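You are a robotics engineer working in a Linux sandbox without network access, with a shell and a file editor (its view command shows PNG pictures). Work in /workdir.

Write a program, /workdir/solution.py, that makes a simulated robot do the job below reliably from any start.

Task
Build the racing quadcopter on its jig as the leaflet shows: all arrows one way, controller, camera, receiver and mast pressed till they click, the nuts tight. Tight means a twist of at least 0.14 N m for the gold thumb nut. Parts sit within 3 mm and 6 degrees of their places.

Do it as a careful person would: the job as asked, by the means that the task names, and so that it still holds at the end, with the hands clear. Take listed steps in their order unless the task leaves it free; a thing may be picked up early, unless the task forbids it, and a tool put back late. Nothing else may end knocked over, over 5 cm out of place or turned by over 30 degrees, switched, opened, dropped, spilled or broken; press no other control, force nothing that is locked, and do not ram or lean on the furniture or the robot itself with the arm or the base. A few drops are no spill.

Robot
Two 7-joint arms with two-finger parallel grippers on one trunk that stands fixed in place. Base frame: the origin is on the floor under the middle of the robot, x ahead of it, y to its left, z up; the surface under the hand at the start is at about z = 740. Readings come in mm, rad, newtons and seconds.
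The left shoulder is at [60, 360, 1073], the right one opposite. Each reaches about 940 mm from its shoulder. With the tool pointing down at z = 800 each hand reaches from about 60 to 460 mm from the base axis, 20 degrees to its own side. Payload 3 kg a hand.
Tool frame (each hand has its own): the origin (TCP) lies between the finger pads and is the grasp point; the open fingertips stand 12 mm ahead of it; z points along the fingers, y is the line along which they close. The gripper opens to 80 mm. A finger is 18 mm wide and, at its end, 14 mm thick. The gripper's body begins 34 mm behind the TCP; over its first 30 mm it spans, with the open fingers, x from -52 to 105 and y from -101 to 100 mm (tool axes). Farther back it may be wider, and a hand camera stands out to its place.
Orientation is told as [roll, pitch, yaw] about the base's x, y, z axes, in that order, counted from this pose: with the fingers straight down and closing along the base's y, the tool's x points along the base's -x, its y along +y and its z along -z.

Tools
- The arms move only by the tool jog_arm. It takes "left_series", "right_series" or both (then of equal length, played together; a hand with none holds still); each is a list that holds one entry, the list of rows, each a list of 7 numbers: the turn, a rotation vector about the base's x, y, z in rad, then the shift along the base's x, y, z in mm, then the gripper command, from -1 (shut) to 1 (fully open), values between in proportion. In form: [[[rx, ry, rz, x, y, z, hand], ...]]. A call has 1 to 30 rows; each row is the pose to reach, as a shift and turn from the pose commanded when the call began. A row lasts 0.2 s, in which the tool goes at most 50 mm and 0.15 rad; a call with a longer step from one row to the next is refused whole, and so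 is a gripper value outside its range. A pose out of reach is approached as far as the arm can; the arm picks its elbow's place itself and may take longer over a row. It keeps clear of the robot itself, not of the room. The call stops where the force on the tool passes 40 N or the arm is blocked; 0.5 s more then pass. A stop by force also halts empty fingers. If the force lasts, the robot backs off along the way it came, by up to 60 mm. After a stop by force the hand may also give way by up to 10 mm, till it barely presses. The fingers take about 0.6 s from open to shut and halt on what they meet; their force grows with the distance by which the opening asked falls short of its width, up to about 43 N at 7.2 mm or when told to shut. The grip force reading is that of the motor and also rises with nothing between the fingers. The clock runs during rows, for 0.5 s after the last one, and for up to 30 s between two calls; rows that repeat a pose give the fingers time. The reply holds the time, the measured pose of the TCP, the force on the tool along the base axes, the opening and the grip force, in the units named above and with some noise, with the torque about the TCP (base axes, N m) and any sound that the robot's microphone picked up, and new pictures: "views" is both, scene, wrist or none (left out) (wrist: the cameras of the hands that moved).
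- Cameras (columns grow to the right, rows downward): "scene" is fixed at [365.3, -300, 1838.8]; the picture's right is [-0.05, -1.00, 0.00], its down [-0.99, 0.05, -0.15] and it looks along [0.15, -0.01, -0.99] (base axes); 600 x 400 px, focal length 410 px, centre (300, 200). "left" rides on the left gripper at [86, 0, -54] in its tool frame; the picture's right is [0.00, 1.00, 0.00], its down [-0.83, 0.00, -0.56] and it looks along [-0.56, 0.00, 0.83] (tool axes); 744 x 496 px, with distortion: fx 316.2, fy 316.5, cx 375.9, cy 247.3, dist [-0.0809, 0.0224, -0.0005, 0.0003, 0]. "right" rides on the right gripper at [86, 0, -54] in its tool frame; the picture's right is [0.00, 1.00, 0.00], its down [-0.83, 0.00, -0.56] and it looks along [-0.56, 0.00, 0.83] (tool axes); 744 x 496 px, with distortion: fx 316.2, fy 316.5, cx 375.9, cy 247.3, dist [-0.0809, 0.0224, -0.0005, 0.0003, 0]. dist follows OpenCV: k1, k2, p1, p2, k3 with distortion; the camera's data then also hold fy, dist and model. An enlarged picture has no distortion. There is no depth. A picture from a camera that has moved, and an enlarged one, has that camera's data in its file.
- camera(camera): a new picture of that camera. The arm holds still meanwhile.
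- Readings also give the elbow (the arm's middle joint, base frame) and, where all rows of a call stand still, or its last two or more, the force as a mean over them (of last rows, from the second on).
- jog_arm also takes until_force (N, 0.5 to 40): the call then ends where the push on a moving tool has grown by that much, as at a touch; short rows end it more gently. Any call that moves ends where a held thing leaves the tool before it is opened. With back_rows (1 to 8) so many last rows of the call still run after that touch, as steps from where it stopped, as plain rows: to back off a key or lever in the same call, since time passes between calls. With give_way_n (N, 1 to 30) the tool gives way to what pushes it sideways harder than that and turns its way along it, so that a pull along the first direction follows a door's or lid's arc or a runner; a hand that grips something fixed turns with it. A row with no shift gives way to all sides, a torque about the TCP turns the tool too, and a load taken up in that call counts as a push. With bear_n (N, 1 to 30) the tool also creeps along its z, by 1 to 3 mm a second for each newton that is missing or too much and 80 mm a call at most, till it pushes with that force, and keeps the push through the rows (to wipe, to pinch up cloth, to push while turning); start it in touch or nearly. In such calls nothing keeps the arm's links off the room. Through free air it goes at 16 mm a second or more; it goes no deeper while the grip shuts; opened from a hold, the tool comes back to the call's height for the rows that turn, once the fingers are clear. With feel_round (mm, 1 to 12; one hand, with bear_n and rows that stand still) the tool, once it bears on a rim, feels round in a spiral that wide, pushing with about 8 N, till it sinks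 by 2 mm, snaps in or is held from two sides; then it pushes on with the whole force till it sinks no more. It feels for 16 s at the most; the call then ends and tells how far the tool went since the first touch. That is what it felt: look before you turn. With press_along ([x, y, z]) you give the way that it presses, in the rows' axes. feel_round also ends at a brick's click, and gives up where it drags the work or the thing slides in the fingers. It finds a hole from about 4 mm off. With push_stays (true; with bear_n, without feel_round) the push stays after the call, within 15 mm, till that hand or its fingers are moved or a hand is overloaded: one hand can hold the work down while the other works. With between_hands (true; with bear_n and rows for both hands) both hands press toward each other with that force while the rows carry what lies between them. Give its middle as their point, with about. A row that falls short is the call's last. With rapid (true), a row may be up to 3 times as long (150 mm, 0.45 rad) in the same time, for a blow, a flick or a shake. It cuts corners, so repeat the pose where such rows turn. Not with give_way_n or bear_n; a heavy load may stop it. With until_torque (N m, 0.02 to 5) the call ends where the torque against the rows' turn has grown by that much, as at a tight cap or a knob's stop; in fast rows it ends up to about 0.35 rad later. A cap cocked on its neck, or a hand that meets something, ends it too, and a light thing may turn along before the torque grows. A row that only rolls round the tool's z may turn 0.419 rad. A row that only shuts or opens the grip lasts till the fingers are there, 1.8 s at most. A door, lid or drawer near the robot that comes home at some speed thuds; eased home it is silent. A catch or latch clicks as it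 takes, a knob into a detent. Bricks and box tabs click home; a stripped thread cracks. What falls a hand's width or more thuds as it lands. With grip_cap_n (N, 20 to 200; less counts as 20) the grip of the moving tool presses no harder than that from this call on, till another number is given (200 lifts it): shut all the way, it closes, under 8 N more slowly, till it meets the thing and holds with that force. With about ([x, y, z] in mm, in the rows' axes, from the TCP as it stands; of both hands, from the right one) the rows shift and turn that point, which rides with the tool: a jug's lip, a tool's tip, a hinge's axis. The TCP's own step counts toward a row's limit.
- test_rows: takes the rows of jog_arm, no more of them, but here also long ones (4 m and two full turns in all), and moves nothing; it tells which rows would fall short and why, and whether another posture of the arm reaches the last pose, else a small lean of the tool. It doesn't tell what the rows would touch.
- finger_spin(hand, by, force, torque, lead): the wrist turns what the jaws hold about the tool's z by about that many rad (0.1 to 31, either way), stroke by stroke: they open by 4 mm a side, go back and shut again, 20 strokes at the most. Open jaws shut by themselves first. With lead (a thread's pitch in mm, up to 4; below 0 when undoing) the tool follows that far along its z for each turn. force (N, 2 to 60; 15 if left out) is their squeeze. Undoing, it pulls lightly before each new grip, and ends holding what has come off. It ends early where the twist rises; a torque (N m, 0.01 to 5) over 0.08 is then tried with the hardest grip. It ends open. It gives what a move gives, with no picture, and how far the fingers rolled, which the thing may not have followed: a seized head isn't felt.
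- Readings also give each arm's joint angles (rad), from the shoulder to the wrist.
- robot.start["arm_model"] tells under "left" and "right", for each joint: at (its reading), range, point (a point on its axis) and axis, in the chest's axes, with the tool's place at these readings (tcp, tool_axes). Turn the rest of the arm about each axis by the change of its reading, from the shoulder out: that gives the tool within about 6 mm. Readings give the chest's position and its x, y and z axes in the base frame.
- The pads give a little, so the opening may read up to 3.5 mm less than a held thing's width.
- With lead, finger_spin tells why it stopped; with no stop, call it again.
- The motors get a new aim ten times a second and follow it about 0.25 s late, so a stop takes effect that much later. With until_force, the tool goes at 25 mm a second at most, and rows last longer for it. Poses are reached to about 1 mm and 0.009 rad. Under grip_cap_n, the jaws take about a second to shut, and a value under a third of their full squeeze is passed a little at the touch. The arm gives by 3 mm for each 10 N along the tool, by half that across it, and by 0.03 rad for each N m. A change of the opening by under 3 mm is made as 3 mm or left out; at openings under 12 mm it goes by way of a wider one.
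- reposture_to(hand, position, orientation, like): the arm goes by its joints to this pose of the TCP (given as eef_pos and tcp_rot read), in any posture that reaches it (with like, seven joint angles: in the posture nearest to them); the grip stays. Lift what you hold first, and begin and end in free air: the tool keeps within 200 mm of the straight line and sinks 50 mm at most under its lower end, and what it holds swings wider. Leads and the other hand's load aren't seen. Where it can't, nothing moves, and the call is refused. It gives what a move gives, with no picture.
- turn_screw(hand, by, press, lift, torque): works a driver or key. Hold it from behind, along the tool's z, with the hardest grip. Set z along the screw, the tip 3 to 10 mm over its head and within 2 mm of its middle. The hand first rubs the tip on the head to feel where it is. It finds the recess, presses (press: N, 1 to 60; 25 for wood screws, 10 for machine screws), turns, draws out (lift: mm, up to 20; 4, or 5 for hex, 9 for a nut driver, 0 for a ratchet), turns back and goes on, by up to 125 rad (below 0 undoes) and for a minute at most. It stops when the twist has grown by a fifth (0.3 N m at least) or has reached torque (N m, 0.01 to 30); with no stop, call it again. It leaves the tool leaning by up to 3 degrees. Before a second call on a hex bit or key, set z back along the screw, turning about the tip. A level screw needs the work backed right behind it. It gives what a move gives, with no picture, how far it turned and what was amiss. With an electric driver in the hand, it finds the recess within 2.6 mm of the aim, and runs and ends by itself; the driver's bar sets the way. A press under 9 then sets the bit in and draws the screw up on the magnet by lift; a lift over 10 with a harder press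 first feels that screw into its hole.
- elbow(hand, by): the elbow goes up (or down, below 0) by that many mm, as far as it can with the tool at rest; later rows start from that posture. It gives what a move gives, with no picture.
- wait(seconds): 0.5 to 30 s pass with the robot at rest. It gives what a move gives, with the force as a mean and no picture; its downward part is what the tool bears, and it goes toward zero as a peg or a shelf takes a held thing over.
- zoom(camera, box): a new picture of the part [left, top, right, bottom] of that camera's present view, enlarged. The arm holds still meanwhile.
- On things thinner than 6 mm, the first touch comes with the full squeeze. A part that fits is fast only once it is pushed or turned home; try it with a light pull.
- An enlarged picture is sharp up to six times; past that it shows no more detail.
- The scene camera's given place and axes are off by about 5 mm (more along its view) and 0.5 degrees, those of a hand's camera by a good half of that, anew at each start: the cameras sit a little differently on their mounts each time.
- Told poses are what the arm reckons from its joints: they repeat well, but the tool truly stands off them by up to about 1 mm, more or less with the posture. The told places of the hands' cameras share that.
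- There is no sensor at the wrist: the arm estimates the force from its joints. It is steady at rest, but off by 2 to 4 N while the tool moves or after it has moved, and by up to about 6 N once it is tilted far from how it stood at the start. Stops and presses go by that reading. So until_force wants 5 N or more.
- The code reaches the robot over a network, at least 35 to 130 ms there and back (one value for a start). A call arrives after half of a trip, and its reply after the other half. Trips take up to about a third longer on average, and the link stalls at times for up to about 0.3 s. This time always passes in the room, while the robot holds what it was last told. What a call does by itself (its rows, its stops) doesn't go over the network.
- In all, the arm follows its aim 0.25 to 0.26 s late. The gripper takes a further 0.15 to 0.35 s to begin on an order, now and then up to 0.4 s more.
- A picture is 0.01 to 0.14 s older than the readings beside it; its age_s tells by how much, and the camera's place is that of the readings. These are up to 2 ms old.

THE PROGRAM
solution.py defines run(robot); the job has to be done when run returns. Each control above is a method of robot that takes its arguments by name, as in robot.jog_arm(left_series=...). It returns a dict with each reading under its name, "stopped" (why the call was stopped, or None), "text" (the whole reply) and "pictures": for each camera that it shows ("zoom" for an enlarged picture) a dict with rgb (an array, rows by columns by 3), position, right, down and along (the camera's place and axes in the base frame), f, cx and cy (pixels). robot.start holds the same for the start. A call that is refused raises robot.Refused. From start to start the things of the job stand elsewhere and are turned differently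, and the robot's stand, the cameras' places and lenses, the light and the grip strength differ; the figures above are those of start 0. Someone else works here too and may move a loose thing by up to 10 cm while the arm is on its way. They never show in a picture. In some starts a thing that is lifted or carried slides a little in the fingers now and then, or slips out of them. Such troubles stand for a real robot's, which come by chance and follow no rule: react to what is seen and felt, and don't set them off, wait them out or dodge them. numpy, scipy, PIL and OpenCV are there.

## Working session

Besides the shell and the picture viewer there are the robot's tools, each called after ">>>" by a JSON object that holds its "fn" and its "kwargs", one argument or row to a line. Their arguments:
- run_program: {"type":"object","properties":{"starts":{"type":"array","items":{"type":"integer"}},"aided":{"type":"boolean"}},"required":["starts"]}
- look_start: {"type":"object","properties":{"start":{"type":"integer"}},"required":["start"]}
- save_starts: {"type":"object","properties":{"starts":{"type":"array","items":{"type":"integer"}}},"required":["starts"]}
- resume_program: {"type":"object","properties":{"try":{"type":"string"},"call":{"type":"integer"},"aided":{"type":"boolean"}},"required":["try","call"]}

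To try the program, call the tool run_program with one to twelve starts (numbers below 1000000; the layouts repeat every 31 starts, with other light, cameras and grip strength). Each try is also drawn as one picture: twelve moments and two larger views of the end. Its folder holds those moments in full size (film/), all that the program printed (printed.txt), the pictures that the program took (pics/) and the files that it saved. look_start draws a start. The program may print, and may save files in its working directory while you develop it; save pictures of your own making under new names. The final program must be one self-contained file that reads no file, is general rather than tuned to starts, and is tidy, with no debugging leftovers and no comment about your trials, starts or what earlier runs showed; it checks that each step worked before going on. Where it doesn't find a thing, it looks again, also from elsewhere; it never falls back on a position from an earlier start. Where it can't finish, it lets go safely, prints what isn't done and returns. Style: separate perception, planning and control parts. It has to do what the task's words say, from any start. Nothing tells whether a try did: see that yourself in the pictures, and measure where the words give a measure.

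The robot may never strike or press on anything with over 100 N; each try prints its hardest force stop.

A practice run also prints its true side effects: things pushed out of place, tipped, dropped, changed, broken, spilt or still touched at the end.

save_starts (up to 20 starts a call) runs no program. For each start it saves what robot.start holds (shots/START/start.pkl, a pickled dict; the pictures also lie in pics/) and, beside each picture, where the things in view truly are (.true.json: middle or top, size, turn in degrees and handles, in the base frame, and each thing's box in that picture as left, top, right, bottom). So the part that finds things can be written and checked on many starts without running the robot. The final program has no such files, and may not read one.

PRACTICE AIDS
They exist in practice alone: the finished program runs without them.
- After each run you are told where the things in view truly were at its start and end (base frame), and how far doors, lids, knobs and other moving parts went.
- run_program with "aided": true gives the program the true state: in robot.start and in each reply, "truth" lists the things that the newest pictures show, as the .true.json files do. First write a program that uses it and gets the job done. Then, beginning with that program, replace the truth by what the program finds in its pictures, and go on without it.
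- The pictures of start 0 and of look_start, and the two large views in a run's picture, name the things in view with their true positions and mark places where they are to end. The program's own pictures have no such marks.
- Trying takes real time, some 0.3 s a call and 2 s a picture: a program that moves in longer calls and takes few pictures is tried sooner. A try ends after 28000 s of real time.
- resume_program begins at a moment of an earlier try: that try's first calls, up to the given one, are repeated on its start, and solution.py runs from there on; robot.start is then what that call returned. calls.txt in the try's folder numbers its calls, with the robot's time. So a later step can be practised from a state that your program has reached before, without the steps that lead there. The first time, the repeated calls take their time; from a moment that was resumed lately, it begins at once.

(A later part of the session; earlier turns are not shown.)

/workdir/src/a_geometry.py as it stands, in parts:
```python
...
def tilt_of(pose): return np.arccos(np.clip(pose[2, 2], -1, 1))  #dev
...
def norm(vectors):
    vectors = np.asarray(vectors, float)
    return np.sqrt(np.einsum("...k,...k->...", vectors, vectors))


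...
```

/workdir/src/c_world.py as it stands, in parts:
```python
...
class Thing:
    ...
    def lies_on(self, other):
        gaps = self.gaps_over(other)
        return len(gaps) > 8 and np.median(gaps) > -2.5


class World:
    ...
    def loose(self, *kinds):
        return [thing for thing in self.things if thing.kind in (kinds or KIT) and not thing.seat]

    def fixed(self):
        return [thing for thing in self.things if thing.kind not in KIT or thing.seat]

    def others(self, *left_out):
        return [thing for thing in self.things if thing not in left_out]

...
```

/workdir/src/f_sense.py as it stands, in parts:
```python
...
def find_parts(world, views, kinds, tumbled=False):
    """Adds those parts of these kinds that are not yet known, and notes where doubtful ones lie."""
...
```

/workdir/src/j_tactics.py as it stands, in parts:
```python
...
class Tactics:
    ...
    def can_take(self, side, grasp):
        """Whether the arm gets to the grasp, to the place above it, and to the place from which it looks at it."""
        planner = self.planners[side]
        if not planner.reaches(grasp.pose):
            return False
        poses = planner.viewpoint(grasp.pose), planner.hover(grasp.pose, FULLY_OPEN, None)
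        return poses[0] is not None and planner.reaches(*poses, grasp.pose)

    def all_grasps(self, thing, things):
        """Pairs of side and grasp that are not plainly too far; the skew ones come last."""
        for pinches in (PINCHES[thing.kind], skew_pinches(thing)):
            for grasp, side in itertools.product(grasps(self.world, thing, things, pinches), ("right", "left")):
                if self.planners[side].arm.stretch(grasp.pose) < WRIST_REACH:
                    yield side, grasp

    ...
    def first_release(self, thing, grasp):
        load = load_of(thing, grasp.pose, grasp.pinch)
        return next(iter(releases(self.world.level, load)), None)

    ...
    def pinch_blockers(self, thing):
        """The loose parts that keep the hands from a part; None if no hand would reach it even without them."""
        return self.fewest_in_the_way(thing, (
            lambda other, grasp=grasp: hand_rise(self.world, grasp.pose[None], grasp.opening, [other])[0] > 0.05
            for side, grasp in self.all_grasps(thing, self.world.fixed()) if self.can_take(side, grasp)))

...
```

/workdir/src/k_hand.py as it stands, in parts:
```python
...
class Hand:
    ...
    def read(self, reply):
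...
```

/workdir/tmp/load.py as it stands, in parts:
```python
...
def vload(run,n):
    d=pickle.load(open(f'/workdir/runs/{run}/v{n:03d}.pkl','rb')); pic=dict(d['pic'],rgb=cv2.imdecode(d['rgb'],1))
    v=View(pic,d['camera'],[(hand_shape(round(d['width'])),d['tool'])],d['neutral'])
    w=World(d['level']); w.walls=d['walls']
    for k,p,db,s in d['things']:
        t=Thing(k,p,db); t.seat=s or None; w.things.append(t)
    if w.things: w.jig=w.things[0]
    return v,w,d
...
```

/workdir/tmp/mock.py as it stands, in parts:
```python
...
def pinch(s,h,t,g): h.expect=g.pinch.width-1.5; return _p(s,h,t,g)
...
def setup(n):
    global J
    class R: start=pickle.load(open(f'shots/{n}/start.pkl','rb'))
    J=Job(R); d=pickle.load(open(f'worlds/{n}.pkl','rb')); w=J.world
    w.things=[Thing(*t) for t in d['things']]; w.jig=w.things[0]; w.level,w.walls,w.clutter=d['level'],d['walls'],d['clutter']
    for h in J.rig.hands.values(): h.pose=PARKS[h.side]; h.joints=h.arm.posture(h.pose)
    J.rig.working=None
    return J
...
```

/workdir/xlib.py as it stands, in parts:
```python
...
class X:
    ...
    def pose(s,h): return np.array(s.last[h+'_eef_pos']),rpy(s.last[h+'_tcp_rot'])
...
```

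View /workdir/tmp/o.png

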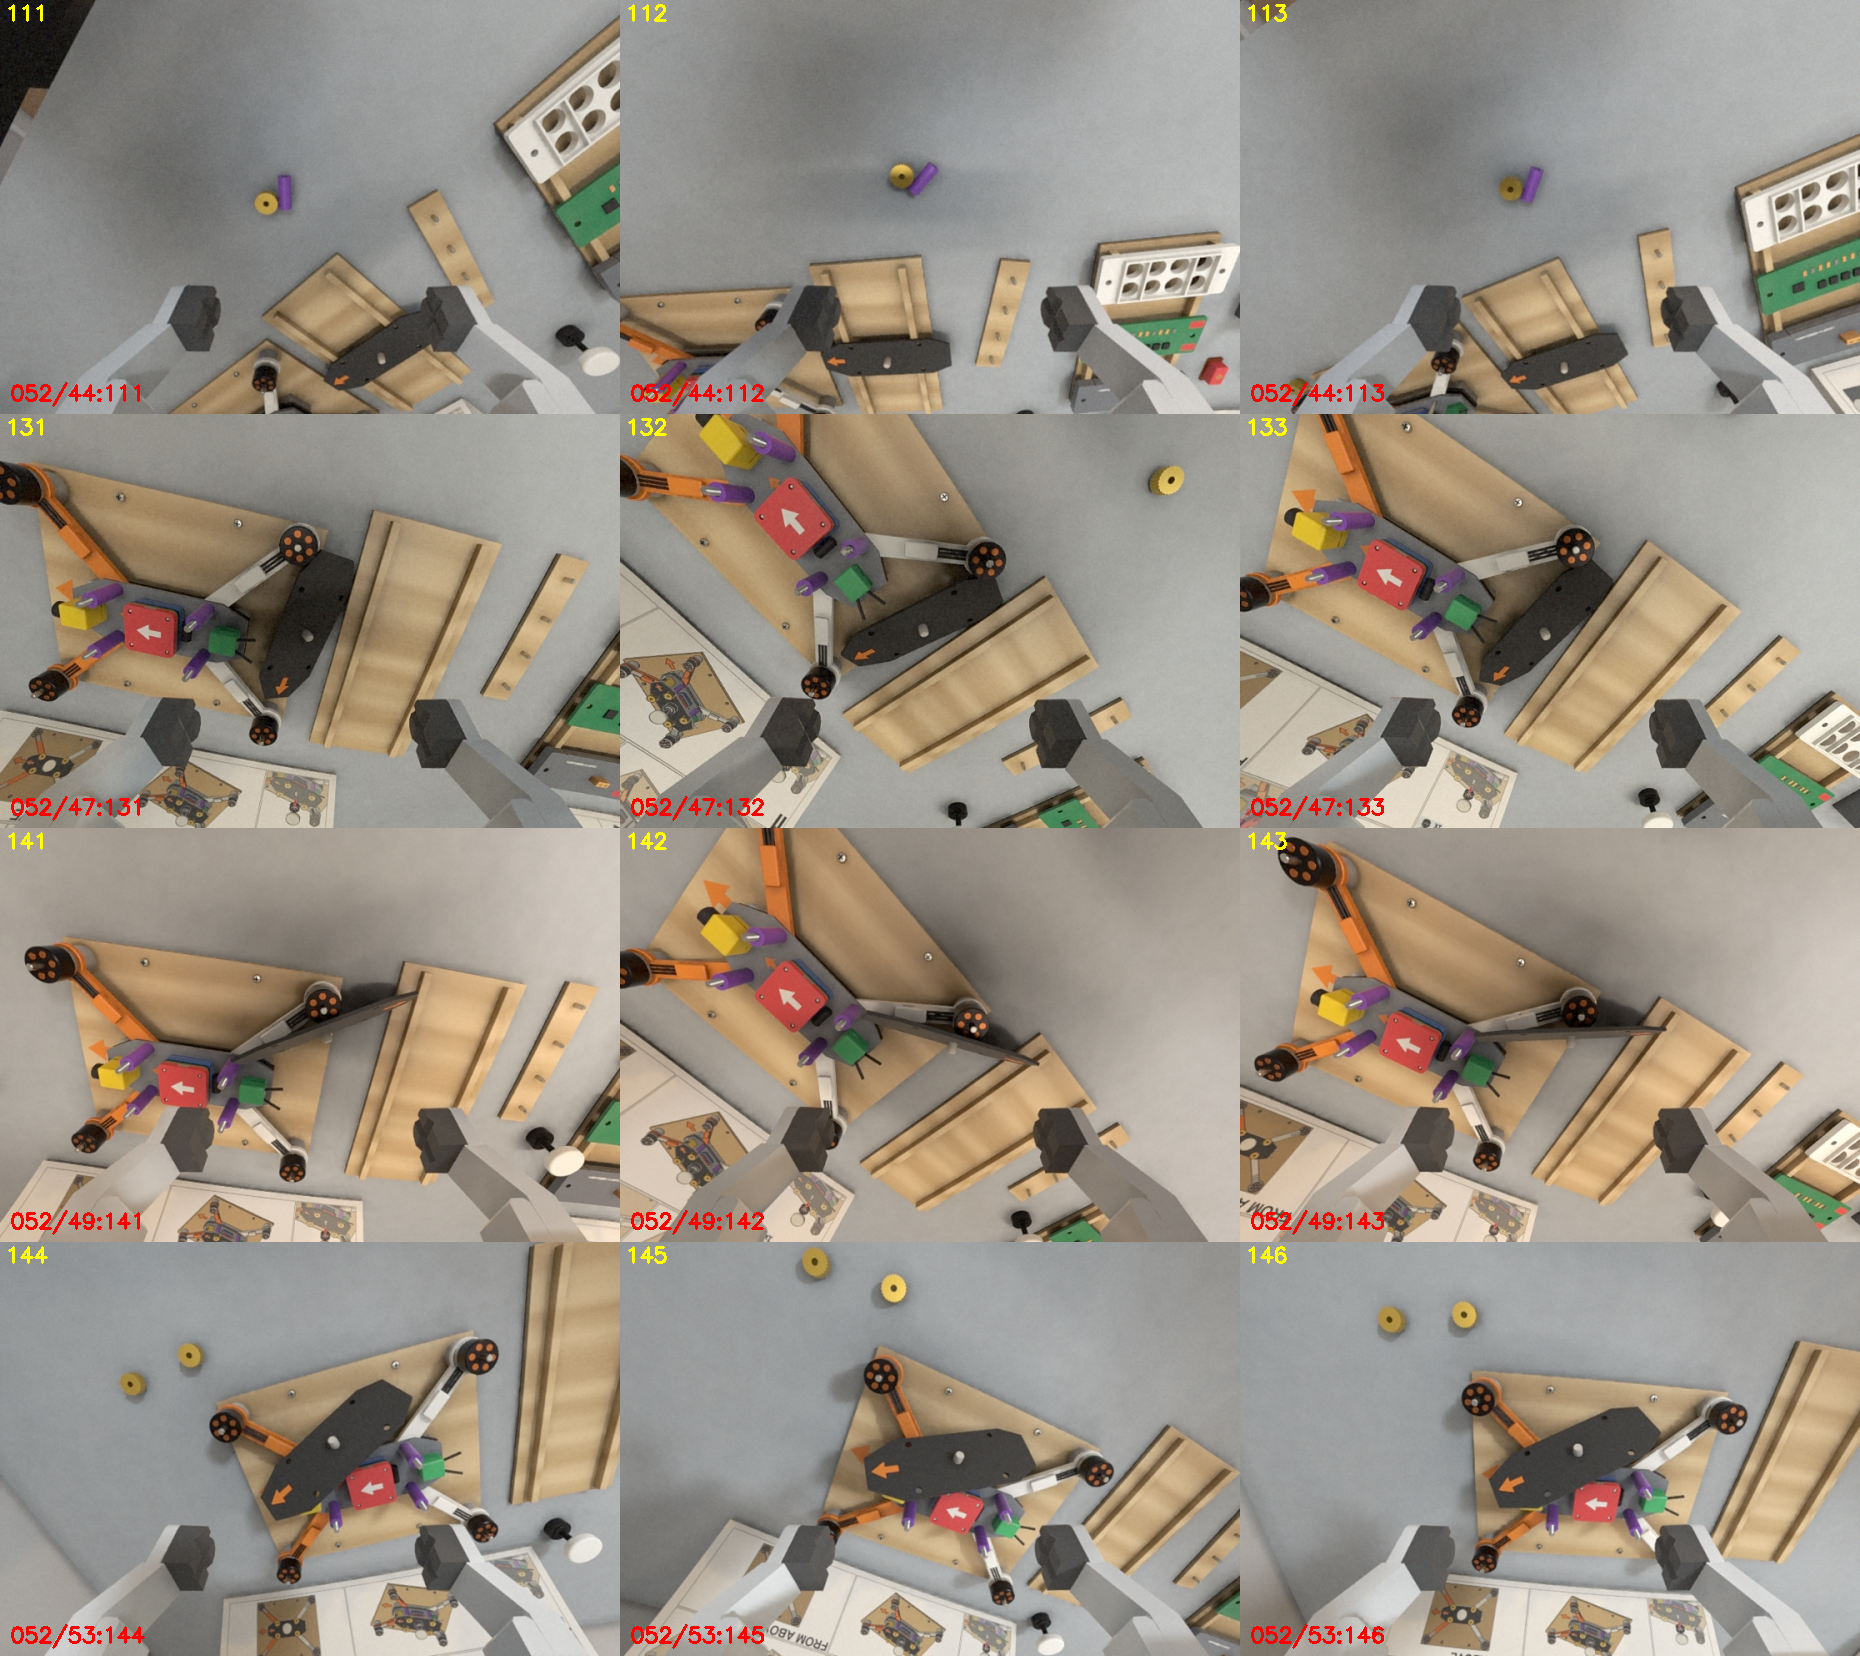

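```bash
cd /workdir && cat devlog.py | head -50; cat tmp/load.py | head -40; grep -n "SECOND_LOOK\|^SURE\|^LIKELY" src/*.py | head; sed -n 1,90p src/f_sense.py
```

```text
import pickle, time, numpy as np
class Log:
    def __init__(s): s.f=open('log.txt','w'); s.c=open('calls_log.txt','w'); s.t=0; s.n=0; s.calls=0; s.truth=None; s.t0=time.time(); s.keep=False; s.seen={}
    def __call__(s,*a):
        line=f'{s.t:6.1f} '+' '.join(map(str,a)); print(line,file=s.f,flush=True); print(line,file=s.c,flush=True)
    def say(s,*a): s(*a); print(f'{s.t:.0f}',*a)
    def call(s,hand,rows,options):
        print(f'   jog {hand.side} n={len(rows)} last={np.round(rows[-1],2)} {options}',file=s.c)
    def reply(s,hand,reply):
        s.t=reply['t']; s.truth=reply.get('truth')
        extra=[l for l in reply['text'].split('\n') if not l.startswith(('t:','left_','right_','chest')) and 'joints allow' not in l and not l.startswith('stops so far')]
        print(f'   -> {s.t:.1f} {hand.side[0]} {hand.pose[:3,3].round(2)} F{hand.force} w{hand.width} q{hand.joints[[2,6]]}',(reply['stopped'] or '').split('; the comm')[0],[e for e in extra if e and e!=reply['stopped']] or '',{k:v for k,v in reply.items() if 'allow' not in k and '_mean' not in k and not k.startswith(('stop','the ')) and k not in('stopped','text','t','pictures','truth','arm_model') and not k.startswith(('chest',)) and k.split('_',1)[-1] not in('eef_pos','tcp_rot','force','wrist_torque','width','finger_force','joint angles','elbow')} or '',file=s.c,flush=True)
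    def view(s,hand,view,picture):
        s.n+=1; w=s.world
        pickle.dump(dict(pic={k:v for k,v in picture.items() if k!='rgb'},rgb=__import__('cv2').imencode('.png',view.rgb)[1],camera=view.camera,tool=hand.pose,width=hand.width,side=hand.side,neutral=hand.neutral,t=s.t,truth=s.seen,
            things=[(t.kind,t.pose,t.doubt,bool(t.seat)) for t in w.things],level=w.level,walls=w.walls,load=hand.load and (hand.load.thing.kind,hand.load.hold)),open(f'v{s.n:03d}.pkl','wb'))
        print(f'   view {s.n}',file=s.c); print(f'   view {s.n}',file=s.f)
    def dump(s,w):
        pickle.dump(dict(things=[(t.kind,t.pose,t.doubt) for t in w.things],level=w.level,walls=w.walls,clutter=w.clutter,truth=s.truth),open('world.pkl','wb'))
import sys,pickle,glob,json,time,os
sys.path[:0]=['/workdir/tmp','/workdir']
log=lambda *a:None
for f_ in sorted(glob.glob('/workdir/src/[a-y]_*.py')): exec(compile(open(f_).read(),f_,'exec'))
from mont import montage
np.set_printoptions(suppress=True,precision=2,linewidth=170)
def campose(p):
    T=np.eye(4); R=np.array([p['right'],p['down'],p['along']]).T; u,_,v=np.linalg.svd(R); T[:3,:3]=u@v; T[:3,3]=p['position']; return T
def draw(view,items,most=1500,gamma=.7,scale=1):
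    im=(255*(view.rgb[:,:,::-1]/255.)**gamma).astype('u1').copy()
    if scale!=1: im=cv2.resize(im,None,fx=scale,fy=scale,interpolation=cv2.INTER_CUBIC)
    for sh,T in items:
        for p in outline(sh,T,view,most)[1]: cv2.circle(im,tuple((((p+.5)*scale-.5)*16).astype(int)),11,(0,255,0),-1,cv2.LINE_AA,4)
    return im
NAMES={'bottom plate':'bottom plate','orange motor arm':'orange arm','white motor arm':'white arm','grey deck plate':'deck plate','blue power board':'power board','purple standoff':'standoff','top plate':'top plate','red flight controller':'controller','yellow nose camera':'camera','green tail receiver':'receiver','white compass mast':'mast','gold thumb nut':'nut'}
def truepose(t):
    k=NAMES[t['name']]; return k,shift(*t['centre'])@turn(0,0,t['yaw']*DEG)@(turn(np.pi/2,0,0) if k=='camera' and t['tilt']>80 else np.eye(4))@shift(*-SHAPES[k].middle)
def vload(run,n):
    d=pickle.load(open(f'/workdir/runs/{run}/v{n:03d}.pkl','rb')); pic=dict(d['pic'],rgb=cv2.imdecode(d['rgb'],1))
    v=View(pic,d['camera'],[(hand_shape(round(d['width'])),d['tool'])],d['neutral'])
    w=World(d['level']); w.walls=d['walls']
    for k,p,db,s in d['things']:
        t=Thing(k,p,db); t.seat=s or None; w.things.append(t)
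    if w.things: w.jig=w.things[0]
    return v,w,d
def vshow(run,ns,out='tmp/o.png',cols=3,over=True):
    ims=[]
    for n in ns:
        v,w,d=vload(run,n); it=[(t.shape,d['tool']@d['load'][1] if d['load'] and False else t.pose) for t in w.things]
        if d['load']: it.append((SHAPES[d['load'][0]],d['tool']@d['load'][1]))
        im=draw(v,it if over else [],400); im=cv2.resize(im,(620,414),interpolation=cv2.INTER_AREA); cv2.putText(im,str(n),(5,20),0,.7,(0,255,255),2); ims.append(im)
    while len(ims)%cols and len(ims)>cols: ims.append(ims[0]*0)
    cv2.imwrite('/workdir/'+out,np.vstack([np.hstack(ims[i:i+cols]) for i in range(0,len(ims),cols)]))
src/f_sense.py:5:SURE = 0.53  # the score from which a thing counts as seen
src/f_sense.py:6:FIRST_LOOK, SECOND_LOOK = 2.0, 1.5  # how far off (mm) a part may be after the survey, and after a search for it
src/f_sense.py:82:                    thing = Thing(kind, entry.pose, SECOND_LOOK if tumbled else FIRST_LOOK)
src/l_rig.py:212:            world.things.append(Thing(thing.kind, thing.pose, SECOND_LOOK))
src/m_job.py:296:        if thing.doubt > SECOND_LOOK:
# =====================================================================================
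# Perception, part 3: keeping the world up to date from pictures
# =====================================================================================

SURE = 0.53  # the score from which a thing counts as seen
FIRST_LOOK, SECOND_LOOK = 2.0, 1.5  # how far off (mm) a part may be after the survey, and after a search for it
WALL_GAP = 19.0  # between the table and the walls
FINGERS = Shape([(None, solid) for solid in finger_solids(FULLY_OPEN)])
SEARCH_ORDER = ("bottom plate", "top plate", "deck plate", "orange arm", "white arm", "mast", "power board",
                "controller", "receiver", "camera", "standoff", "nut")


def mount_from_fingers(view, tool):
    """A picture of the open fingers in the tool's frame, its camera set to where it truly sits."""
    view = view.within(tool)
    view.hiders, view.mask = [], None
    steps = grid((7, 0.5), (7, 0.5), (9, 1.5), 0, 0, 0)
    steps[:, :3] = steps[:, :3] @ view.camera[:3, :3].T
    rough = best_step(FINGERS, np.eye(4), [view], steps, 0.3)[0]
    fit = refine(FINGERS, rough, [view], [2, 2, 2, 0.001, 0.001, 0.001], (1, 0.6, 0.4))
    view.camera = inverse(fit.pose) @ view.camera
    return view


def calibrate(mounts, finger_views, shots, jig):
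    """Refines the cameras' mounts and the jig's pose together. A shot is (number of its mount, tool pose, view)."""
    def mount(k, numbers):
        return mounts[k] @ motion(numbers[6 * k + 6:6 * k + 12])

    sights = [(FINGERS, view, lambda numbers, k=k: inverse(mount(k, numbers))) for k, view in enumerate(finger_views)]
    sights += [(SHAPES["jig"], view,
                lambda numbers, k=k, tool=tool: inverse(tool @ mount(k, numbers)) @ moved(jig, numbers))
               for k, tool, view in shots]
    spreads = np.r_[3, 3, 1, 0.001, 0.001, 0.02, np.tile([1, 1, 1, 0.006, 0.006, 0.006], len(mounts))]
    numbers = align(sights, spreads, (4, 2.5, 1.5, 1, 0.6, 0.4), 400)[0]
    return [mount(k, numbers) for k in range(len(mounts))], moved(jig, numbers)


def hidden_by(views, things):
    return [view.behind([thing.body for thing in things]) for view in views]


def find_furniture(world, views):
    """Adds the leaflets and the walls behind the table's edges."""
    for entry in find_leaflets(views, world.jig.pose):
        world.things.append(Thing("leaflet", entry.pose, 2 + 30 * (entry.score < 0.55)))
    views = hidden_by(views, world.things[1:])
    for heading in (-np.pi / 2, 0):
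        out, distance, score = find_table_edge(views, world.jig.pose, heading)
        if score > 0.3:
            world.walls.append((out, distance + WALL_GAP))


def find_holders(world, views):
    """Adds the rack and the peg strip, which stand beside the jig."""
    views = hidden_by(views, [thing for thing in world.things if thing is not world.jig])
    for kind in ("rack", "peg strip"):
        fixtures = [thing for thing in world.things if thing.kind in ("jig", "rack")]
        entry = find_wooden(kind, views, world.level, world.jig.middle - [0, 110, 0], fixtures)
        log("found", kind, entry.pose[:2, 3].round(), round(yaw_of(entry.pose) / DEG), round(entry.score, 2))  #dev
        if entry.score > 0.25:
            world.things.append(Thing(kind, entry.pose, 2.0))


def find_parts(world, views, kinds, tumbled=False):
    """Adds those parts of these kinds that are not yet known, and notes where doubtful ones lie."""
    views = hidden_by(views, [thing for thing in world.things
                              if thing.kind == "leaflet" or "plate" in thing.kind and not thing.seat])
    for kind in kinds:
        for _ in range(2):
            own = hidden_by(views, [thing for thing in world.mistakable(kind)
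                                    if "plate" not in kind and alike(thing.kind, kind)])
            count, usual = world.missing(kind), patterns(kind)[:USUAL_RESTS.get(kind, 1)]
            known = [thing for thing in world.things if thing.kind not in KIT] + world.mistakable(kind)
            entries = distinct(find(world, usual, own, False), known) if count else []
            if tumbled and sum(entry.score > 0.72 for entry in entries) < count:
                entries += [entry for pattern in patterns(kind) for entry in find(world, [pattern], own, True)]
                entries = distinct(entries, known)
            for entry in entries[:count]:
                log("found", kind, apply(entry.pose, SHAPES[kind].middle).round(), round(entry.score, 2), round(tilt_of(entry.pose) / DEG))  #dev
                if entry.score > SURE:
                    thing = Thing(kind, entry.pose, SECOND_LOOK if tumbled else FIRST_LOOK)
                    if thing.low[2] < world.level - 1.5 and not thing.reaches_over(world.jig):
                        thing.put(laid_flat(kind, thing.pose, world.level, thing.middle + 1e4 * UP), thing.doubt)
                    world.things.append(thing)
                    views = hidden_by(views, [thing]) if "plate" in kind else views
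                elif entry.score > 0.3:
                    world.hints.append(entry)
```

```bash
cd /workdir && export OMP_NUM_THREADS=1 && cat > tmp/st.py <<'EOF'
src=open('/workdir/tmp/mock.py').read().split("if __name__")[0]
real={}
exec(open('/workdir/tmp/load.py').read()); exec(src.split('\n',2)[2])
def state(run,ns,kind):
    """mock job in the state of the run's last views, with the missing kind found from them"""
    J=setup(int(run.split('start')[1])%31); w=J.world
    vs=[vload(run,n) for n in ns]; w0=vs[0][1]; d=pickle.load(open(f'runs/{run}/world.pkl','rb'))
    w.things,w.level,w.walls,w.clutter,w.jig=w0.things,w0.level,w0.walls,d['clutter'],w0.jig
    for t in w.things:
        if t.seat: t.seat=min(SEATS,key=lambda s:norm((w.jig.pose@s.pose-t.pose)[:3,3])+1e3*(s.kind!=t.kind))
    find_parts(w,[v[0] for v in vs],[kind],True)
    return J,w.things[-1],[v[0] for v in vs],vs[0][2]
def why(J,t):
    w,T=J.world,J.tactics; print(t.kind,t.middle.round(),'tilt',round(tilt_of(t.pose)/DEG),'cover',[o.kind for o in w.loose() if o is not t and o.lies_on(t)])
    for name,things in (('all',w.others(t)),('fixed',w.fixed()),('none',[])):
        g=list(T.all_grasps(t,things)); ok=[(s,x) for s,x in g if T.can_take(s,x)]
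        print(' ',name,len(g),'can take',len(ok),'release',sum(bool(T.first_release(t,x)) for s,x in ok),Counter((x.pinch.point if not x.pinch.skew else 'skew',x.pinch.axis if not x.pinch.skew else '') for s,x in ok))
    b=T.pinch_blockers(t); print('  blockers',b and [o.kind for o in b])
if __name__=='__main__':
    for s,n,k in ((44,111,'standoff'),(49,141,'top plate'),(53,144,'top plate')):
        J,t,vs,d=state(f'052_start{s}',range(n,n+3),k); why(J,t)
        if s==44: why(J,min(J.world.loose('nut'),key=lambda o:norm(o.middle-t.middle)))
EOF
python3 tmp/st.py 2>&1 | cut -c1-400; sed -n 150,245p src/e_detect.py
```

```text
standoff [434. 159. 745.] tilt 90 cover []
  all 2 can take 2 release 1 Counter({('skew', ''): 2})
  fixed 444 can take 411 release 308 Counter({('skew', ''): 330, ((0, 0, 24), None): 28, ((0, 0, 6), None): 28, ((0, 0, 15), (0, 0, 1)): 25})
  none 452 can take 419 release 312 Counter({('skew', ''): 338, ((0, 0, 24), None): 28, ((0, 0, 6), None): 28, ((0, 0, 15), (0, 0, 1)): 25})
  blockers []
nut [428. 141. 745.] tilt 0 cover []
  all 27 can take 24 release 24 Counter({((0, 0, 7.5), None): 24})
  fixed 330 can take 299 release 299 Counter({((0, 0, 7.5), None): 299})
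  none 332 can take 301 release 301 Counter({((0, 0, 7.5), None): 301})
  blockers []
top plate [584. -53. 777.] tilt 62 cover []
  all 0 can take 0 release 0 Counter()
  fixed 0 can take 0 release 0 Counter()
  none 0 can take 0 release 0 Counter()
  blockers None
top plate [ 650. -294.  787.] tilt 55 cover []
  all 0 can take 0 release 0 Counter()
  fixed 0 can take 0 release 0 Counter()
  none 0 can take 0 release 0 Counter()
  blockers None
                    scores = scores * (apart > self.shape.radius)
        return guesses


@functools.cache
def patterns(kind):
    return [Pattern(kind, rest) for rest in rests(kind) + [tipped(kind, down) for down in PROPPED.get(kind, [])]]


def climb(pattern, pose, views, spreads, random, rounds=6, trials=130):
    """Improves a rough pose by rounds of random steps; spreads holds typical steps. None if the colours are wrong."""
    shape, best = pattern.shape, 0.0
    for number in range(rounds):
        steps = random.standard_normal((trials, len(spreads))) @ spreads
        steps[0] = 0
        poses = stepped(shape, pose, steps)
        scores = pattern.scores(poses, views)
        if number == 2:
            if best < 0.45:
                return None
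            edge_scores = edge_scorer(shape, pose, views, 110)
        if number >= 2:
            scores = scores * (0.25 + edge_scores(poses, 2.5 if number < rounds - 2 else 1.3))
        order = np.argsort(-scores)[:trials // 8]
        pose, best = poses[order[0]], scores[order[0]]
        spreads = np.vstack([(steps[order] - steps[order].mean(0)) / np.sqrt(len(order)) * 0.9, 0.45 * spreads])
    return pose


def judge(pattern, pose, views):
    """From 0 to 1, how well colours and edges together bear out that the thing lies there."""
    edges = edge_scorer(pattern.shape, pose, views, 220)(pose[None], 0.5)[0]
    return float(pattern.scores(pose[None], views)[0] * np.sqrt(edges))


def best_views(shape, pose, views, most=4):
    """The views that show the thing largest."""
    middle = apply(pose, shape.middle)
    points = apply(pose, shape.points[::max(1, len(shape.points) // 30)])
    merits = np.array([view.sees(points).mean() ** 2 * view.scale(middle) / norm(view.eye - middle) for view in views])
    return [views[k] for k in np.argsort(-merits)[:most] if merits[k] > 0.1 * merits.max()]


def arrow_match(shape, pose, views):
    """From 0 to 1, how well the pictures show the thing's arrow near where this pose puts it; None if out of view."""
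    mark = shape.marks[0][1]
    middle, length = (mark.min(0) + mark.max(0)) / 2, np.ptp(mark[:, 0])
    points = middle + grid((0.7 * length, length / 12), (0.5 * length, length / 12), 0, 0, 0, 0)[:, :3]
    inside = np.array([cv2.pointPolygonTest(mark[:, :2].astype(np.float32), point[:2], False) > 0 for point in points])
    points = apply(pose, points + grid((4, 1), (1, 1), 0, 0, 0, 0)[:, None, :3])
    expected, matches = unit(inside - inside.mean()), []
    for view in views:
        rows, columns, shown = view.cells(points)
        tones = view.tones(0.8)[rows, columns]
        if shown.mean() > 0.9:
            tones = (tones - tones[shown].mean(0)) * shown[..., None]
            matches.append(norm(expected @ tones) / (norm(tones.reshape(len(tones), -1)) + 0.2))
    return np.mean(matches, axis=0).max() if matches else None


def right_way_round(pattern, pose, views, spreads, reaches):
    """Of this pose and those that the thing's outline can hardly tell from it, the right one."""
    shape = pattern.shape
    twins = [pose @ twin for twin in TWINS.get(pattern.kind, [])]
    if twins and shape.marks and shape.marks[0][0] and pose[2, 2] > 0.5:
        best = int(np.argmax([arrow_match(shape, pose, views) or 0.7]
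                             + [arrow_match(shape, twin, views) or 0.35 for twin in twins]))
        return refine(shape, twins[best - 1], views, spreads, (3,) + reaches, 200).pose if best else pose
    if pattern.on_edge and len(views) > 1:  # it takes several views to tell to which side its studs point
        twins += [other @ shift(z=3) @ turn(x=np.pi) for other in [pose] + twins]
    twins = [refine(shape, twin, views, spreads, reaches, 200).pose for twin in twins if abs(twin - pose)[2, 2] < 0.5]
    return max([pose] + twins, key=lambda candidate: judge(pattern, candidate, views)) if twins else pose


def pin_down(pattern, pose, source, views, random, tilts):
    """From a guess in one view to the best fit in all of them.

    There is one attempt for each of the tilts, which tells how far the thing may lean; with 0 it keeps its height too.
    """
    shape, best = pattern.shape, Found(pattern.kind, pose, 0.0)
    views, ray = best_views(shape, pose, views), source.eye - apply(pose, shape.middle)
    wide, reaches = 1.5 + shape.radius / 25, (2.5, 1.5, 1)
    for tilt in tilts:
        if not views or (best.score > 0.7 and shape.radius < 50):
            break
        spreads = np.diag([wide, wide, 0, tilt, tilt, 0.04 + 2.5 / shape.radius])
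        spreads[2, :3] = bool(tilt) * 7 * ray / ray[2]
        rough = climb(pattern, moved(pose, 0.8 * spreads[2]), views, spreads, random, rounds=9 if tilt else 6)
        if rough is None:
            continue
        bounds = [2, 2, 2, tilt, tilt, 0.1] if tilt else [2, 2, 0.3, 0.002, 0.002, 0.1]
        fit = right_way_round(pattern, refine(shape, rough, views, bounds, reaches, 200).pose, views, bounds, reaches)
        score = judge(pattern, fit, views)
        if score > best.score + 0.015 and lowest(shape, fit) > lowest(shape, pose) - 5 - 2 * tilt * shape.radius:
            best = Found(pattern.kind, fit, score)
    return best
```

```bash
cd /workdir && for s in 50 54; do echo == $s; grep -n -A200 "inject deck" runs/052_start$s/log.txt | grep -v -E "found (nut|power|receiver|stand|camera|contr|orange|white|mast)" | awk '/view/{printf " v%s",$3;next}{print ""; printf "%s",substr($0,1,110)}' | sed -e 's/^[0-9]*[-:] *//' | tail -52; done
```

```text
== 50
482.5 found deck plate [ 598. -303.  782.] 0.48 58 v67 v68
493.4 stock gone [] missing ['deck plate']
493.4 found deck plate [ 572. -259.  817.] 0.41 78
493.4 found deck plate [ 597. -287.  772.] 0.47 45 v69 v70 v71 v72 v73 v74 v75
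521.8 stock gone [] missing ['deck plate']
521.8 found deck plate [ 605. -291.  774.] 0.45 12
521.8 found deck plate [ 602. -289.  779.] 0.46 11 v76 v77
547.1 stock gone [] missing ['deck plate']
547.1 found deck plate [ 594. -290.  778.] 0.5 46
547.1 found deck plate [ 594. -290.  776.] 0.49 47 v78 v79 v80 v81 v82 v83 v84
579.7 stock gone [] missing ['deck plate']
579.7 found deck plate [ 560. -258.  820.] 0.41 99
579.7 found deck plate [940.  19. 831.] 0.51 33
579.7 stock gone [] missing ['deck plate'] v85 v86
608.6 stock gone [] missing ['deck plate']
608.6 found deck plate [ 584. -290.  797.] 0.44 58
608.6 found deck plate [ 594. -288.  777.] 0.34 49 v87 v88
622.1 stock gone [] missing ['deck plate']
622.1 found deck plate [ 576. -301.  815.] 0.36 58
622.1 found deck plate [ 582. -297.  802.] 0.41 61 v89 v90
634.8 stock gone [] missing ['deck plate']
634.8 found deck plate [ 591. -289.  775.] 0.46 63
634.8 found deck plate [ 591. -289.  774.] 0.46 64 v91 v92
647.3 stock gone [] missing ['deck plate']
647.3 found deck plate [ 572. -278.  822.] 0.36 45
647.3 found deck plate [ 578. -255.  806.] 0.42 77 v93 v94
662.8 stock gone [] missing ['deck plate']
662.8 found deck plate [ 591. -287.  782.] 0.39 58
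662.8 found deck plate [ 577. -250.  811.] 0.44 82 v95 v96
677.5 stock gone [] missing ['deck plate']
677.5 found deck plate [ 568. -258.  826.] 0.4 83
677.5 found deck plate [ 577. -251.  806.] 0.41 79 v97 v98 v99 v100 v101 v102 v103
709.5 stock gone [] missing ['deck plate']
709.5 found deck plate [ 594. -262.  794.] 0.36 38
709.5 found deck plate [ 604. -289.  776.] 0.48 13 v104 v105
736.9 stock gone [] missing ['deck plate']
736.9 found deck plate [ 593. -275.  780.] 0.4 51
736.9 found deck plate [ 593. -268.  781.] 0.37 44 v106 v107
750.2 stock gone [] missing ['deck plate']
750.2 found deck plate [ 591. -279.  784.] 0.45 52
750.2 found deck plate [ 593. -289.  779.] 0.48 47 v108 v109
764.0 stock gone [] missing ['deck plate']
764.0 found deck plate [ 594. -290.  777.] 0.48 49
764.0 found deck plate [ 583. -291.  799.] 0.42 56 v110 v111 v112 v113 v114 v115 v116
798.7 stock gone [] missing ['deck plate']
798.7 found deck plate [ 563. -273.  828.] 0.37 77
798.7 found deck plate [936.  18. 835.] 0.51 36
798.7 stock gone [] missing ['deck plate'] v117 v118
830.3 stock gone [] missing ['deck plate']
830.3 found deck plate [ 962. -464.  795.] 0.46 29
830.3 found deck plate [ 588. -293.  791.] 0.45 51
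830.3 stock gone [] missing ['deck plate']== 54
682.5 stock gone [] missing ['deck plate']
682.5 found deck plate [ 636. -167.  800.] 0.54 58
682.5   on seat? orange arm 0.69 0.5
682.5   on seat? white arm 0.62 0.58
682.5   on seat? white arm 0.51 0.55 v100
692.8   close deck plate 0.21 0.12 56.0
692.8 inspect deck plate 0.14 [-6.24 -6.62  0.22 -1.03  2.05 -5.45]
692.8 not there deck plate [ 636. -167.  800.]
692.8 find again deck plate [ 636. -167.  800.] v101 v102
698.6 stock gone [] missing ['deck plate']
698.6 found deck plate [ 630. -119.  783.] 0.45 35
698.6 found deck plate [ 628. -118.  784.] 0.42 39 v103 v104
713.2 stock gone [] missing ['deck plate']
713.2 found deck plate [600. -95. 794.] 0.33 58
713.2 found deck plate [ 623. -117.  791.] 0.45 45 v105 v106
726.7 stock gone [] missing ['deck plate']
726.7 found deck plate [ 627. -118.  785.] 0.44 41
726.7 found deck plate [ 624. -144.  806.] 0.42 60 v107 v108
740.7 stock gone [] missing ['deck plate']
740.7 found deck plate [644. -80. 811.] 0.51 62
740.7 found deck plate [647. -65. 793.] 0.54 62
740.7   on seat? orange arm 0.75 0.77
740.7   on seat? orange arm 0.83 0.74
740.7   on seat? white arm 0.59 0.48
740.7   on seat? white arm 0.84 0.72
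740.7   on seat? bottom plate 0.68 0.71 v109
759.8   close deck plate 0.2 0.18 60.5
759.8 inspect deck plate 0.15 [ -3.29   2.86  -1.67 142.15  63.56  85.13]
759.8 not there deck plate [647. -65. 793.]
759.8 find again deck plate [647. -65. 793.] v110 v111 v112
769.1 stock gone [] missing ['deck plate']
769.1 found deck plate [802. -85. 776.] 0.39 58
769.1 found deck plate [760. 243. 750.] 0.34 0 v113 v114
789.1 stock gone [] missing ['deck plate']
789.1 found deck plate [ 559. -117.  789.] 0.34 69
789.1 found deck plate [726. -98. 812.] 0.36 58 v115 v116
805.9 stock gone [] missing ['deck plate']
805.9 found deck plate [601. -31. 779.] 0.41 58
805.9 found deck plate [ 628. -113.  783.] 0.54 36
805.9   on seat? orange arm 0.7 0.5
805.9   on seat? orange arm 0.75 0.59
805.9   on seat? white arm 0.79 0.68
805.9   on seat? white arm 0.78 0.72
805.9   on seat? bottom plate 0.76 0.68 v117
822.4   close deck plate 0.36 0.21 34.6
822.4 inspect deck plate 0.25 [  -0.92    3.46   -1.92  103.48    0.53 -146.  ]
822.4 not there deck plate [ 628. -113.  783.]
822.4 find again deck plate [ 628. -113.  783.] v118 v119 v120
829.0 stock gone [] missing ['deck plate']
829.0 found deck plate [ 636. -145.  790.] 0.39 39
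829.0 found deck plate [ 627. -120.  786.] 0.41 41 v121 v122
852.4 stock gone [] missing ['deck plate']
```

```bash
cd /workdir && sed -n 1,149p src/e_detect.py | sed -n 1,150p; sed -n 246,331p src/e_detect.py
```

```text
# =====================================================================================
# Perception, part 2: finding things by their colours and edges
# =====================================================================================

HUES = {"red": (-20, 10, 0.45, 2), "orange": (11, 28, 0.36, 2), "wood": (27, 43, 0.26, 0.6),
        "yellow": (32, 62, 0.58, 2), "green": (105, 170, 0.3, 2), "blue": (200, 245, 0.4, 2),
        "purple": (250, 325, 0.2, 2)}  # the range of hue and of saturation, where the table counts as neutral
COLOURS = list(HUES) + ["black", "white", "grey"]
BOXES = ("camera", "receiver")
QUARTER_TURNS = [turn(z=k * np.pi / 2) for k in (1, 2, 3)]
FLIPS = {kind: [shift(z=height) @ turn(x=np.pi)] for kind, height in (("camera", 24), ("receiver", 16), ("nut", 12))}
TWINS = {  # the turns, in a thing's own frame, after which its outline is much the same
    "jig": [turn(z=np.pi)], "camera": FLIPS["camera"],
    **dict.fromkeys(("bottom plate", "deck plate", "top plate"), [shift(5) @ turn(z=np.pi)]),
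    **dict.fromkeys(("power board", "controller", "receiver"), QUARTER_TURNS)}
USUAL_RESTS = {"camera": 3, "standoff": 2}  # in how many of their rests these often lie; other parts stand upright
Guess = namedtuple("Guess", "score pose view pattern")
Found = namedtuple("Found", "kind pose score")


def ramp(values, low, high):
    return np.clip((values - low) / (high - low), 0, 1)


def table_colour(pictures):
    """The colour that the table has for one camera: the commonest of the pale, even ones."""
    pixels = np.vstack([cv2.resize(rgb, None, fx=0.125, fy=0.125, interpolation=cv2.INTER_AREA)[:42].reshape(-1, 3)
                        for rgb in pictures]).astype(float) + 1
    tints = np.log(pixels[:, [0, 2]] / pixels[:, [1]])
    pale = (norm(tints) < 0.4) & (pixels[:, 1] > 0.5 * np.median(pixels[:, 1]))
    pixels, tints = pixels[pale], tints[pale]
    trials = tints[::max(1, len(tints) // 200)]
    support = (norm(tints[None] - trials[:, None]) < 0.03).sum(1) * np.exp(3 * (trials[:, 1] - trials[:, 0]))
    return np.median(pixels[norm(tints - trials[support.argmax()]) < 0.04], axis=0)


def colour_maps(view):
    """For each of the colours, how well each pixel agrees with it, from 0 to 255."""
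    if "colours" not in view.cache:
        balanced = cv2.GaussianBlur(view.rgb.astype(np.float32), (0, 0), 0.6) / view.neutral.astype(np.float32)
        hue, saturation, value = cv2.split(cv2.cvtColor(balanced, cv2.COLOR_RGB2HSV))
        hue = np.where(hue > 335, hue - 360, hue)
        small, pale = (cv2.resize(layer, None, fx=0.125, fy=0.125, interpolation=cv2.INTER_AREA)
                       for layer in (value, saturation))
        light = np.ones_like(small)
        for blur in (9, 5):
            table = ((pale < 0.13) & (small > 0.6 * light) & (small < 1.3 * light)).astype(np.float32)
            total, count = (cv2.GaussianBlur(a, (0, 0), blur) for a in (small * table, table))
            light = (total + 0.05 * light) / (count + 0.05)
        value = value / cv2.resize(light, value.shape[::-1])
        tinted = ramp(value * saturation, 0.08, 0.2)
        saturation = saturation + 0.5 * ramp(value, 1.5, 1.9) * ramp(hue, 40, 45) * ramp(saturation, 0.2, 0.3)  # gleams
        maps = [ramp(hue, low - 3, low + 2) * ramp(hue, high + 3, high - 2)
                * ramp(saturation, least - 0.08, least + 0.06) * ramp(saturation, most + 0.06, most - 0.06) * tinted
                for low, high, least, most in HUES.values()]
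        neutral = ramp(saturation, 0.26, 0.16)
        black, white = ramp(value, 0.68, 0.5) * ramp(value * saturation, 0.42, 0.28), ramp(value, 1.12, 1.35) * neutral
        maps += [black, white, neutral * (1 - black) * (1 - white)]
        view.cache["colours"] = (255 * np.array(maps)).astype(np.uint8)
    return view.cache["colours"]


class Pattern:
    """Points of a thing that lies in one of its rests, with the colours that should and should not show there."""

    def __init__(self, kind, rest):
        self.kind, self.shape, self.rest = kind, SHAPES[kind], rest
        self.on_edge = "plate" in kind and abs(rest[2, 2]) < 0.3  # it is then told by its face, seen foreshortened
        rest = rests(kind)[1] if self.on_edge else rest
        pitch = max(0.5, self.shape.radius / 150)
        first, top, owner, foot = self.shape.relief(rest, pitch)
        names = np.array([COLOURS.index(colour) if colour else -2 for colour in self.shape.colours] + [-1])
        labels = names[owner].astype(np.int32)
        for colour, mark in self.shape.marks if rest[2, 2] > 0.9 else []:
            corners = np.round(apply(rest, mark)[:, 1::-1] / pitch - first[::-1]).astype(np.int32)
            cv2.fillPoly(labels, [corners], COLOURS.index(colour) if colour else -2)
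        random = np.random.default_rng(0)
        areas = {label: (labels == label).sum() * pitch ** 2 for label in np.unique(labels) if label >= 0}
        self.main = max(areas, key=areas.get)
        self.area = areas[self.main]
        groups = []
        for label, area in areas.items():
            depth = distance_transform_edt(labels == label) * pitch
            least = min(max(1.5, pitch), 0.55 * depth.max())
            cells = random.permutation(np.argwhere(depth >= least))[:16]
            if label == self.main:
                inside = distance_transform_edt(owner >= 0) * pitch
                rim = np.argwhere((depth >= least) & (inside < least + 2.5))
                cells = np.vstack([cells, random.permutation(rim)[:26]])
            high, low = top[tuple(cells.T)], foot[tuple(cells.T)]
            sunk = random.random(len(cells)) * (high - low) * (len(areas) == 1)
            groups.append((np.c_[(cells + first) * pitch, high - sunk], label, True, area ** 0.3))
        if COLOURS[self.main] != "grey" or len(areas) == 1:  # the table is grey too, so marks are the better sign
            padded = np.pad(owner < 0, 16, constant_values=True)
            gap, nearest = distance_transform_edt(padded, return_indices=True)
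            cells = random.permutation(np.argwhere(np.abs(gap * pitch - max(4.5, 3 * pitch)) < pitch))[:36]
            beside = tuple(nearest[:, cells[:, 0], cells[:, 1]] - 16)
            groups.append((np.c_[(cells - 16 + first) * pitch, (top[beside] + foot[beside]) / 2], self.main, False,
                           self.area ** 0.3))
        self.points = apply(inverse(rest), np.vstack([group[0] for group in groups]))
        member = np.repeat(np.arange(len(groups)), [len(group[0]) for group in groups])
        self.colours, self.wanted, powers = (np.array([group[k] for group in groups]) for k in (1, 2, 3))
        self.colours, self.wanted, self.powers = self.colours[member], self.wanted[member], powers / powers.sum()
        self.points[:, 1] *= np.where(self.wanted, 0.6, 1.7) if self.on_edge else 1
        self.groups = (member[:, None] == np.arange(len(groups))).astype(np.float32)
        keys = [COLOURS.index(name) for name in ("orange", "black") if "plate" in kind]
        self.keys = {key: areas[key] for key in keys if key in areas} or {self.main: self.area}

    def scores(self, poses, views):
        """How well the colours agree with the pictures, for each of many poses."""
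        points = placed(poses, self.points)
        total, count = np.zeros((2,) + points.shape[:2], np.float32)
        for view in views:
            rows, columns, shown = view.cells(points)
            total += colour_maps(view)[self.colours, rows, columns] * shown
            count += shown
        agree = np.where(self.wanted, total / 255, count - total / 255)
        doubt = 0.08 * self.groups.sum(0)
        shares = (agree @ self.groups + 0.3 * doubt) / (count @ self.groups + doubt)
        return np.exp(np.log(0.05 + 0.95 * shares) @ self.powers)

    def guesses(self, world, view, level, within):
        """For each patch of a key colour in the picture, the pose on that level that suits it best."""
        guesses, random = [], world.random
        for key, area in self.keys.items():
            patches = ((colour_maps(view)[key] > 110) & view.unhidden()).astype(np.uint8)
            patches &= view.covered([world.jig.body]) if COLOURS[key] == "grey" else 1
            count, labels, stats, middles = cv2.connectedComponentsWithStats(patches)
            anchors = apply(self.rest, self.points[(self.colours == key) & self.wanted])
            for index in range(1, count):
                left, top, width, height, size = stats[index]
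                place = view.on_level(middles[index], level)[0] if size > 5 else None
                size = size / view.scale(place) ** 2 / area if size > 5 and within(place) else 0
                if not 0.12 < size < 25:
                    continue
                pixels = np.argwhere(labels[top:top + height, left:left + width] == index)[:, ::-1] + [left, top]
                trials = int((120 + 14 * min(self.shape.radius, 130)) * np.clip(size, 0.7, 3))
                anchor = anchors[random.integers(len(anchors), size=trials)]
                spins = Rotation.from_rotvec(random.uniform(-np.pi, np.pi, (trials, 1)) * UP)
                poses = np.tile(np.eye(4), (trials, 1, 1))
                poses[:, :3, :3] = spins.as_matrix()
                poses[:, :3, 3] = view.on_level(pixels[random.integers(len(pixels), size=trials)],
                                                level + anchor[:, 2]) - spins.apply(anchor)
                poses = poses @ self.rest
                scores = self.scores(poses, [view])
                for _ in range(1 + (size > 1.5) + (size > 3)):
                    best = scores.argmax()
                    guesses.append(Guess(scores[best], poses[best], view, self))
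                    apart = norm((poses - poses[best])[:, :3] @ np.r_[self.shape.middle, 1])


def overlap(kind, pose, other_kind, other_pose):
    """Whether two things in these poses would take up much of the same room."""
    pair = sorted([(SHAPES[kind], pose), (SHAPES[other_kind], other_pose)], key=lambda entry: entry[0].radius)
    (small, small_pose), (large, large_pose) = pair
    if norm(apply(small_pose, small.middle) - apply(large_pose, large.middle)) > small.radius + large.radius:
        return False
    if kind == other_kind and norm((apply(pose, small.middle) - apply(other_pose, small.middle))[:2]) < 8:
        return True
    back = inverse(large_pose) @ small_pose
    apart = norm(apply(back, small.middle) - large.middle)
    if "plate" in kind and "plate" in other_kind and abs(back[2, 3]) > 6:  # one lies over the other
        return False
    if other_kind in KIT and small.radius > 0.7 * large.radius and apart < min(small.radius * 0.6, 16):
        return True
    gaps = large.gaps(apply(back, small.points[::max(1, len(small.points) // 60)]))
    near = np.mean(gaps < (2 if kind in KIT and other_kind in KIT else -1.5))
    return near > (0.3 if small.radius > 0.6 * large.radius else 0.6)


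def distinct(entries, known):
    """The best of the finds that clash neither with each other nor with a known thing, best first."""
    chosen = []
    for entry in sorted(entries, key=lambda entry: -entry.score):
        if not any(overlap(entry.kind, entry.pose, other.kind, other.pose) for other in chosen + known):
            chosen.append(entry)
    return chosen


def floating(world, kind, poses):
    """For each pose, whether the part would hang in the air."""
    return world.rise(placed(poses, part_points(kind)[::3]), WIDE, world.things) < -8


def lifted(world, guess, views):
    """A guess from one view, moved along the line of sight to the height at which all the views agree best."""
    shape, ray = guess.pattern.shape, guess.view.eye - apply(guess.pose, guess.pattern.shape.middle)
    heights = world.level - lowest(shape, guess.pose) + np.arange(0, 80, 3)
    poses = stepped(shape, guess.pose, np.outer(heights, np.r_[ray / ray[2], 0, 0, 0]))
    scores = guess.pattern.scores(poses, views) * ~floating(world, guess.pattern.kind, poses)
    return guess._replace(score=scores.max(), pose=poses[scores.argmax()])


def first_guesses(world, lying, views, tumbled):
    """Rough poses in which the colours suggest one of these patterns, best first."""
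    regions = [(world.level, world.in_work_area)]
    regions += [(world.level + 45, lambda place: norm((place - world.jig.middle)[:2]) < 150)] * tumbled
    guesses = [guess for pattern, view, (level, within) in itertools.product(lying, views, regions)
               for guess in pattern.guesses(world, view, level, within) if guess.score > 0.4]
    guesses = [lifted(world, guess, views) if tumbled else guess for guess in guesses]
    return sorted(guesses, key=lambda guess: -guess.score)


def find(world, lying, views, tumbled):
    """Finds of one kind's patterns that are none of the known things. A tumbled part may lie aslant and high up."""
    kind = lying[0].kind
    shape, count, found, tried = SHAPES[kind], world.missing(kind), [], []
    tilts = (0, 0.12 if shape.radius > 50 else 0.03) + (0.3,) * tumbled
    for score, pose, view, pattern in first_guesses(world, lying, views, tumbled):
        middle = apply(pose, shape.middle)
        repeats = sum(other is pattern and norm(middle - place) < 8 + shape.radius / 3 for other, place in tried)
        sure = [entry for entry in found if entry.score > 0.6]
        if len(tried) > (2 if tumbled else 8) + 6 * count or (len(sure) >= count and score < 0.7):
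            break
        if (repeats >= 1 + (not any(overlap(kind, pose, kind, entry.pose) for entry in sure))
                or not world.in_work_area(middle)
                or any(overlap(kind, pose, thing.kind, thing.pose) for thing in world.mistakable(kind))):
            continue
        tried.append((pattern, middle))
        entry = pin_down(pattern, pose, view, views, world.random, tilts)
        middle = apply(entry.pose, shape.middle)
        fixtures = [thing for thing in world.things if thing.kind not in KIT]
        sunk = world.heights(middle[None], 0, fixtures)[0] - lowest(shape, entry.pose)
        if 3 < sunk < 25 and shape.radius < 45 and not tumbled:
            ray = view.eye - middle
            entry = pin_down(pattern, shift(*ray * sunk / ray[2]) @ entry.pose, view, views, world.random, tilts)
        elif not tumbled and floating(world, kind, entry.pose[None])[0]:
            entry = max(pin_down(pattern, pose, view, views, world.random, [0]),
                        entry._replace(score=entry.score - 0.1), key=lambda option: option.score)
        unusual = USUAL_RESTS.get(kind, 1) <= patterns(kind).index(pattern) < len(rests(kind))
        if lowest(shape, entry.pose) > world.level - 5 and not (tumbled and floating(world, kind, entry.pose[None])[0]):
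            found.append(entry._replace(score=entry.score - 0.08 * unusual))
    return found
```

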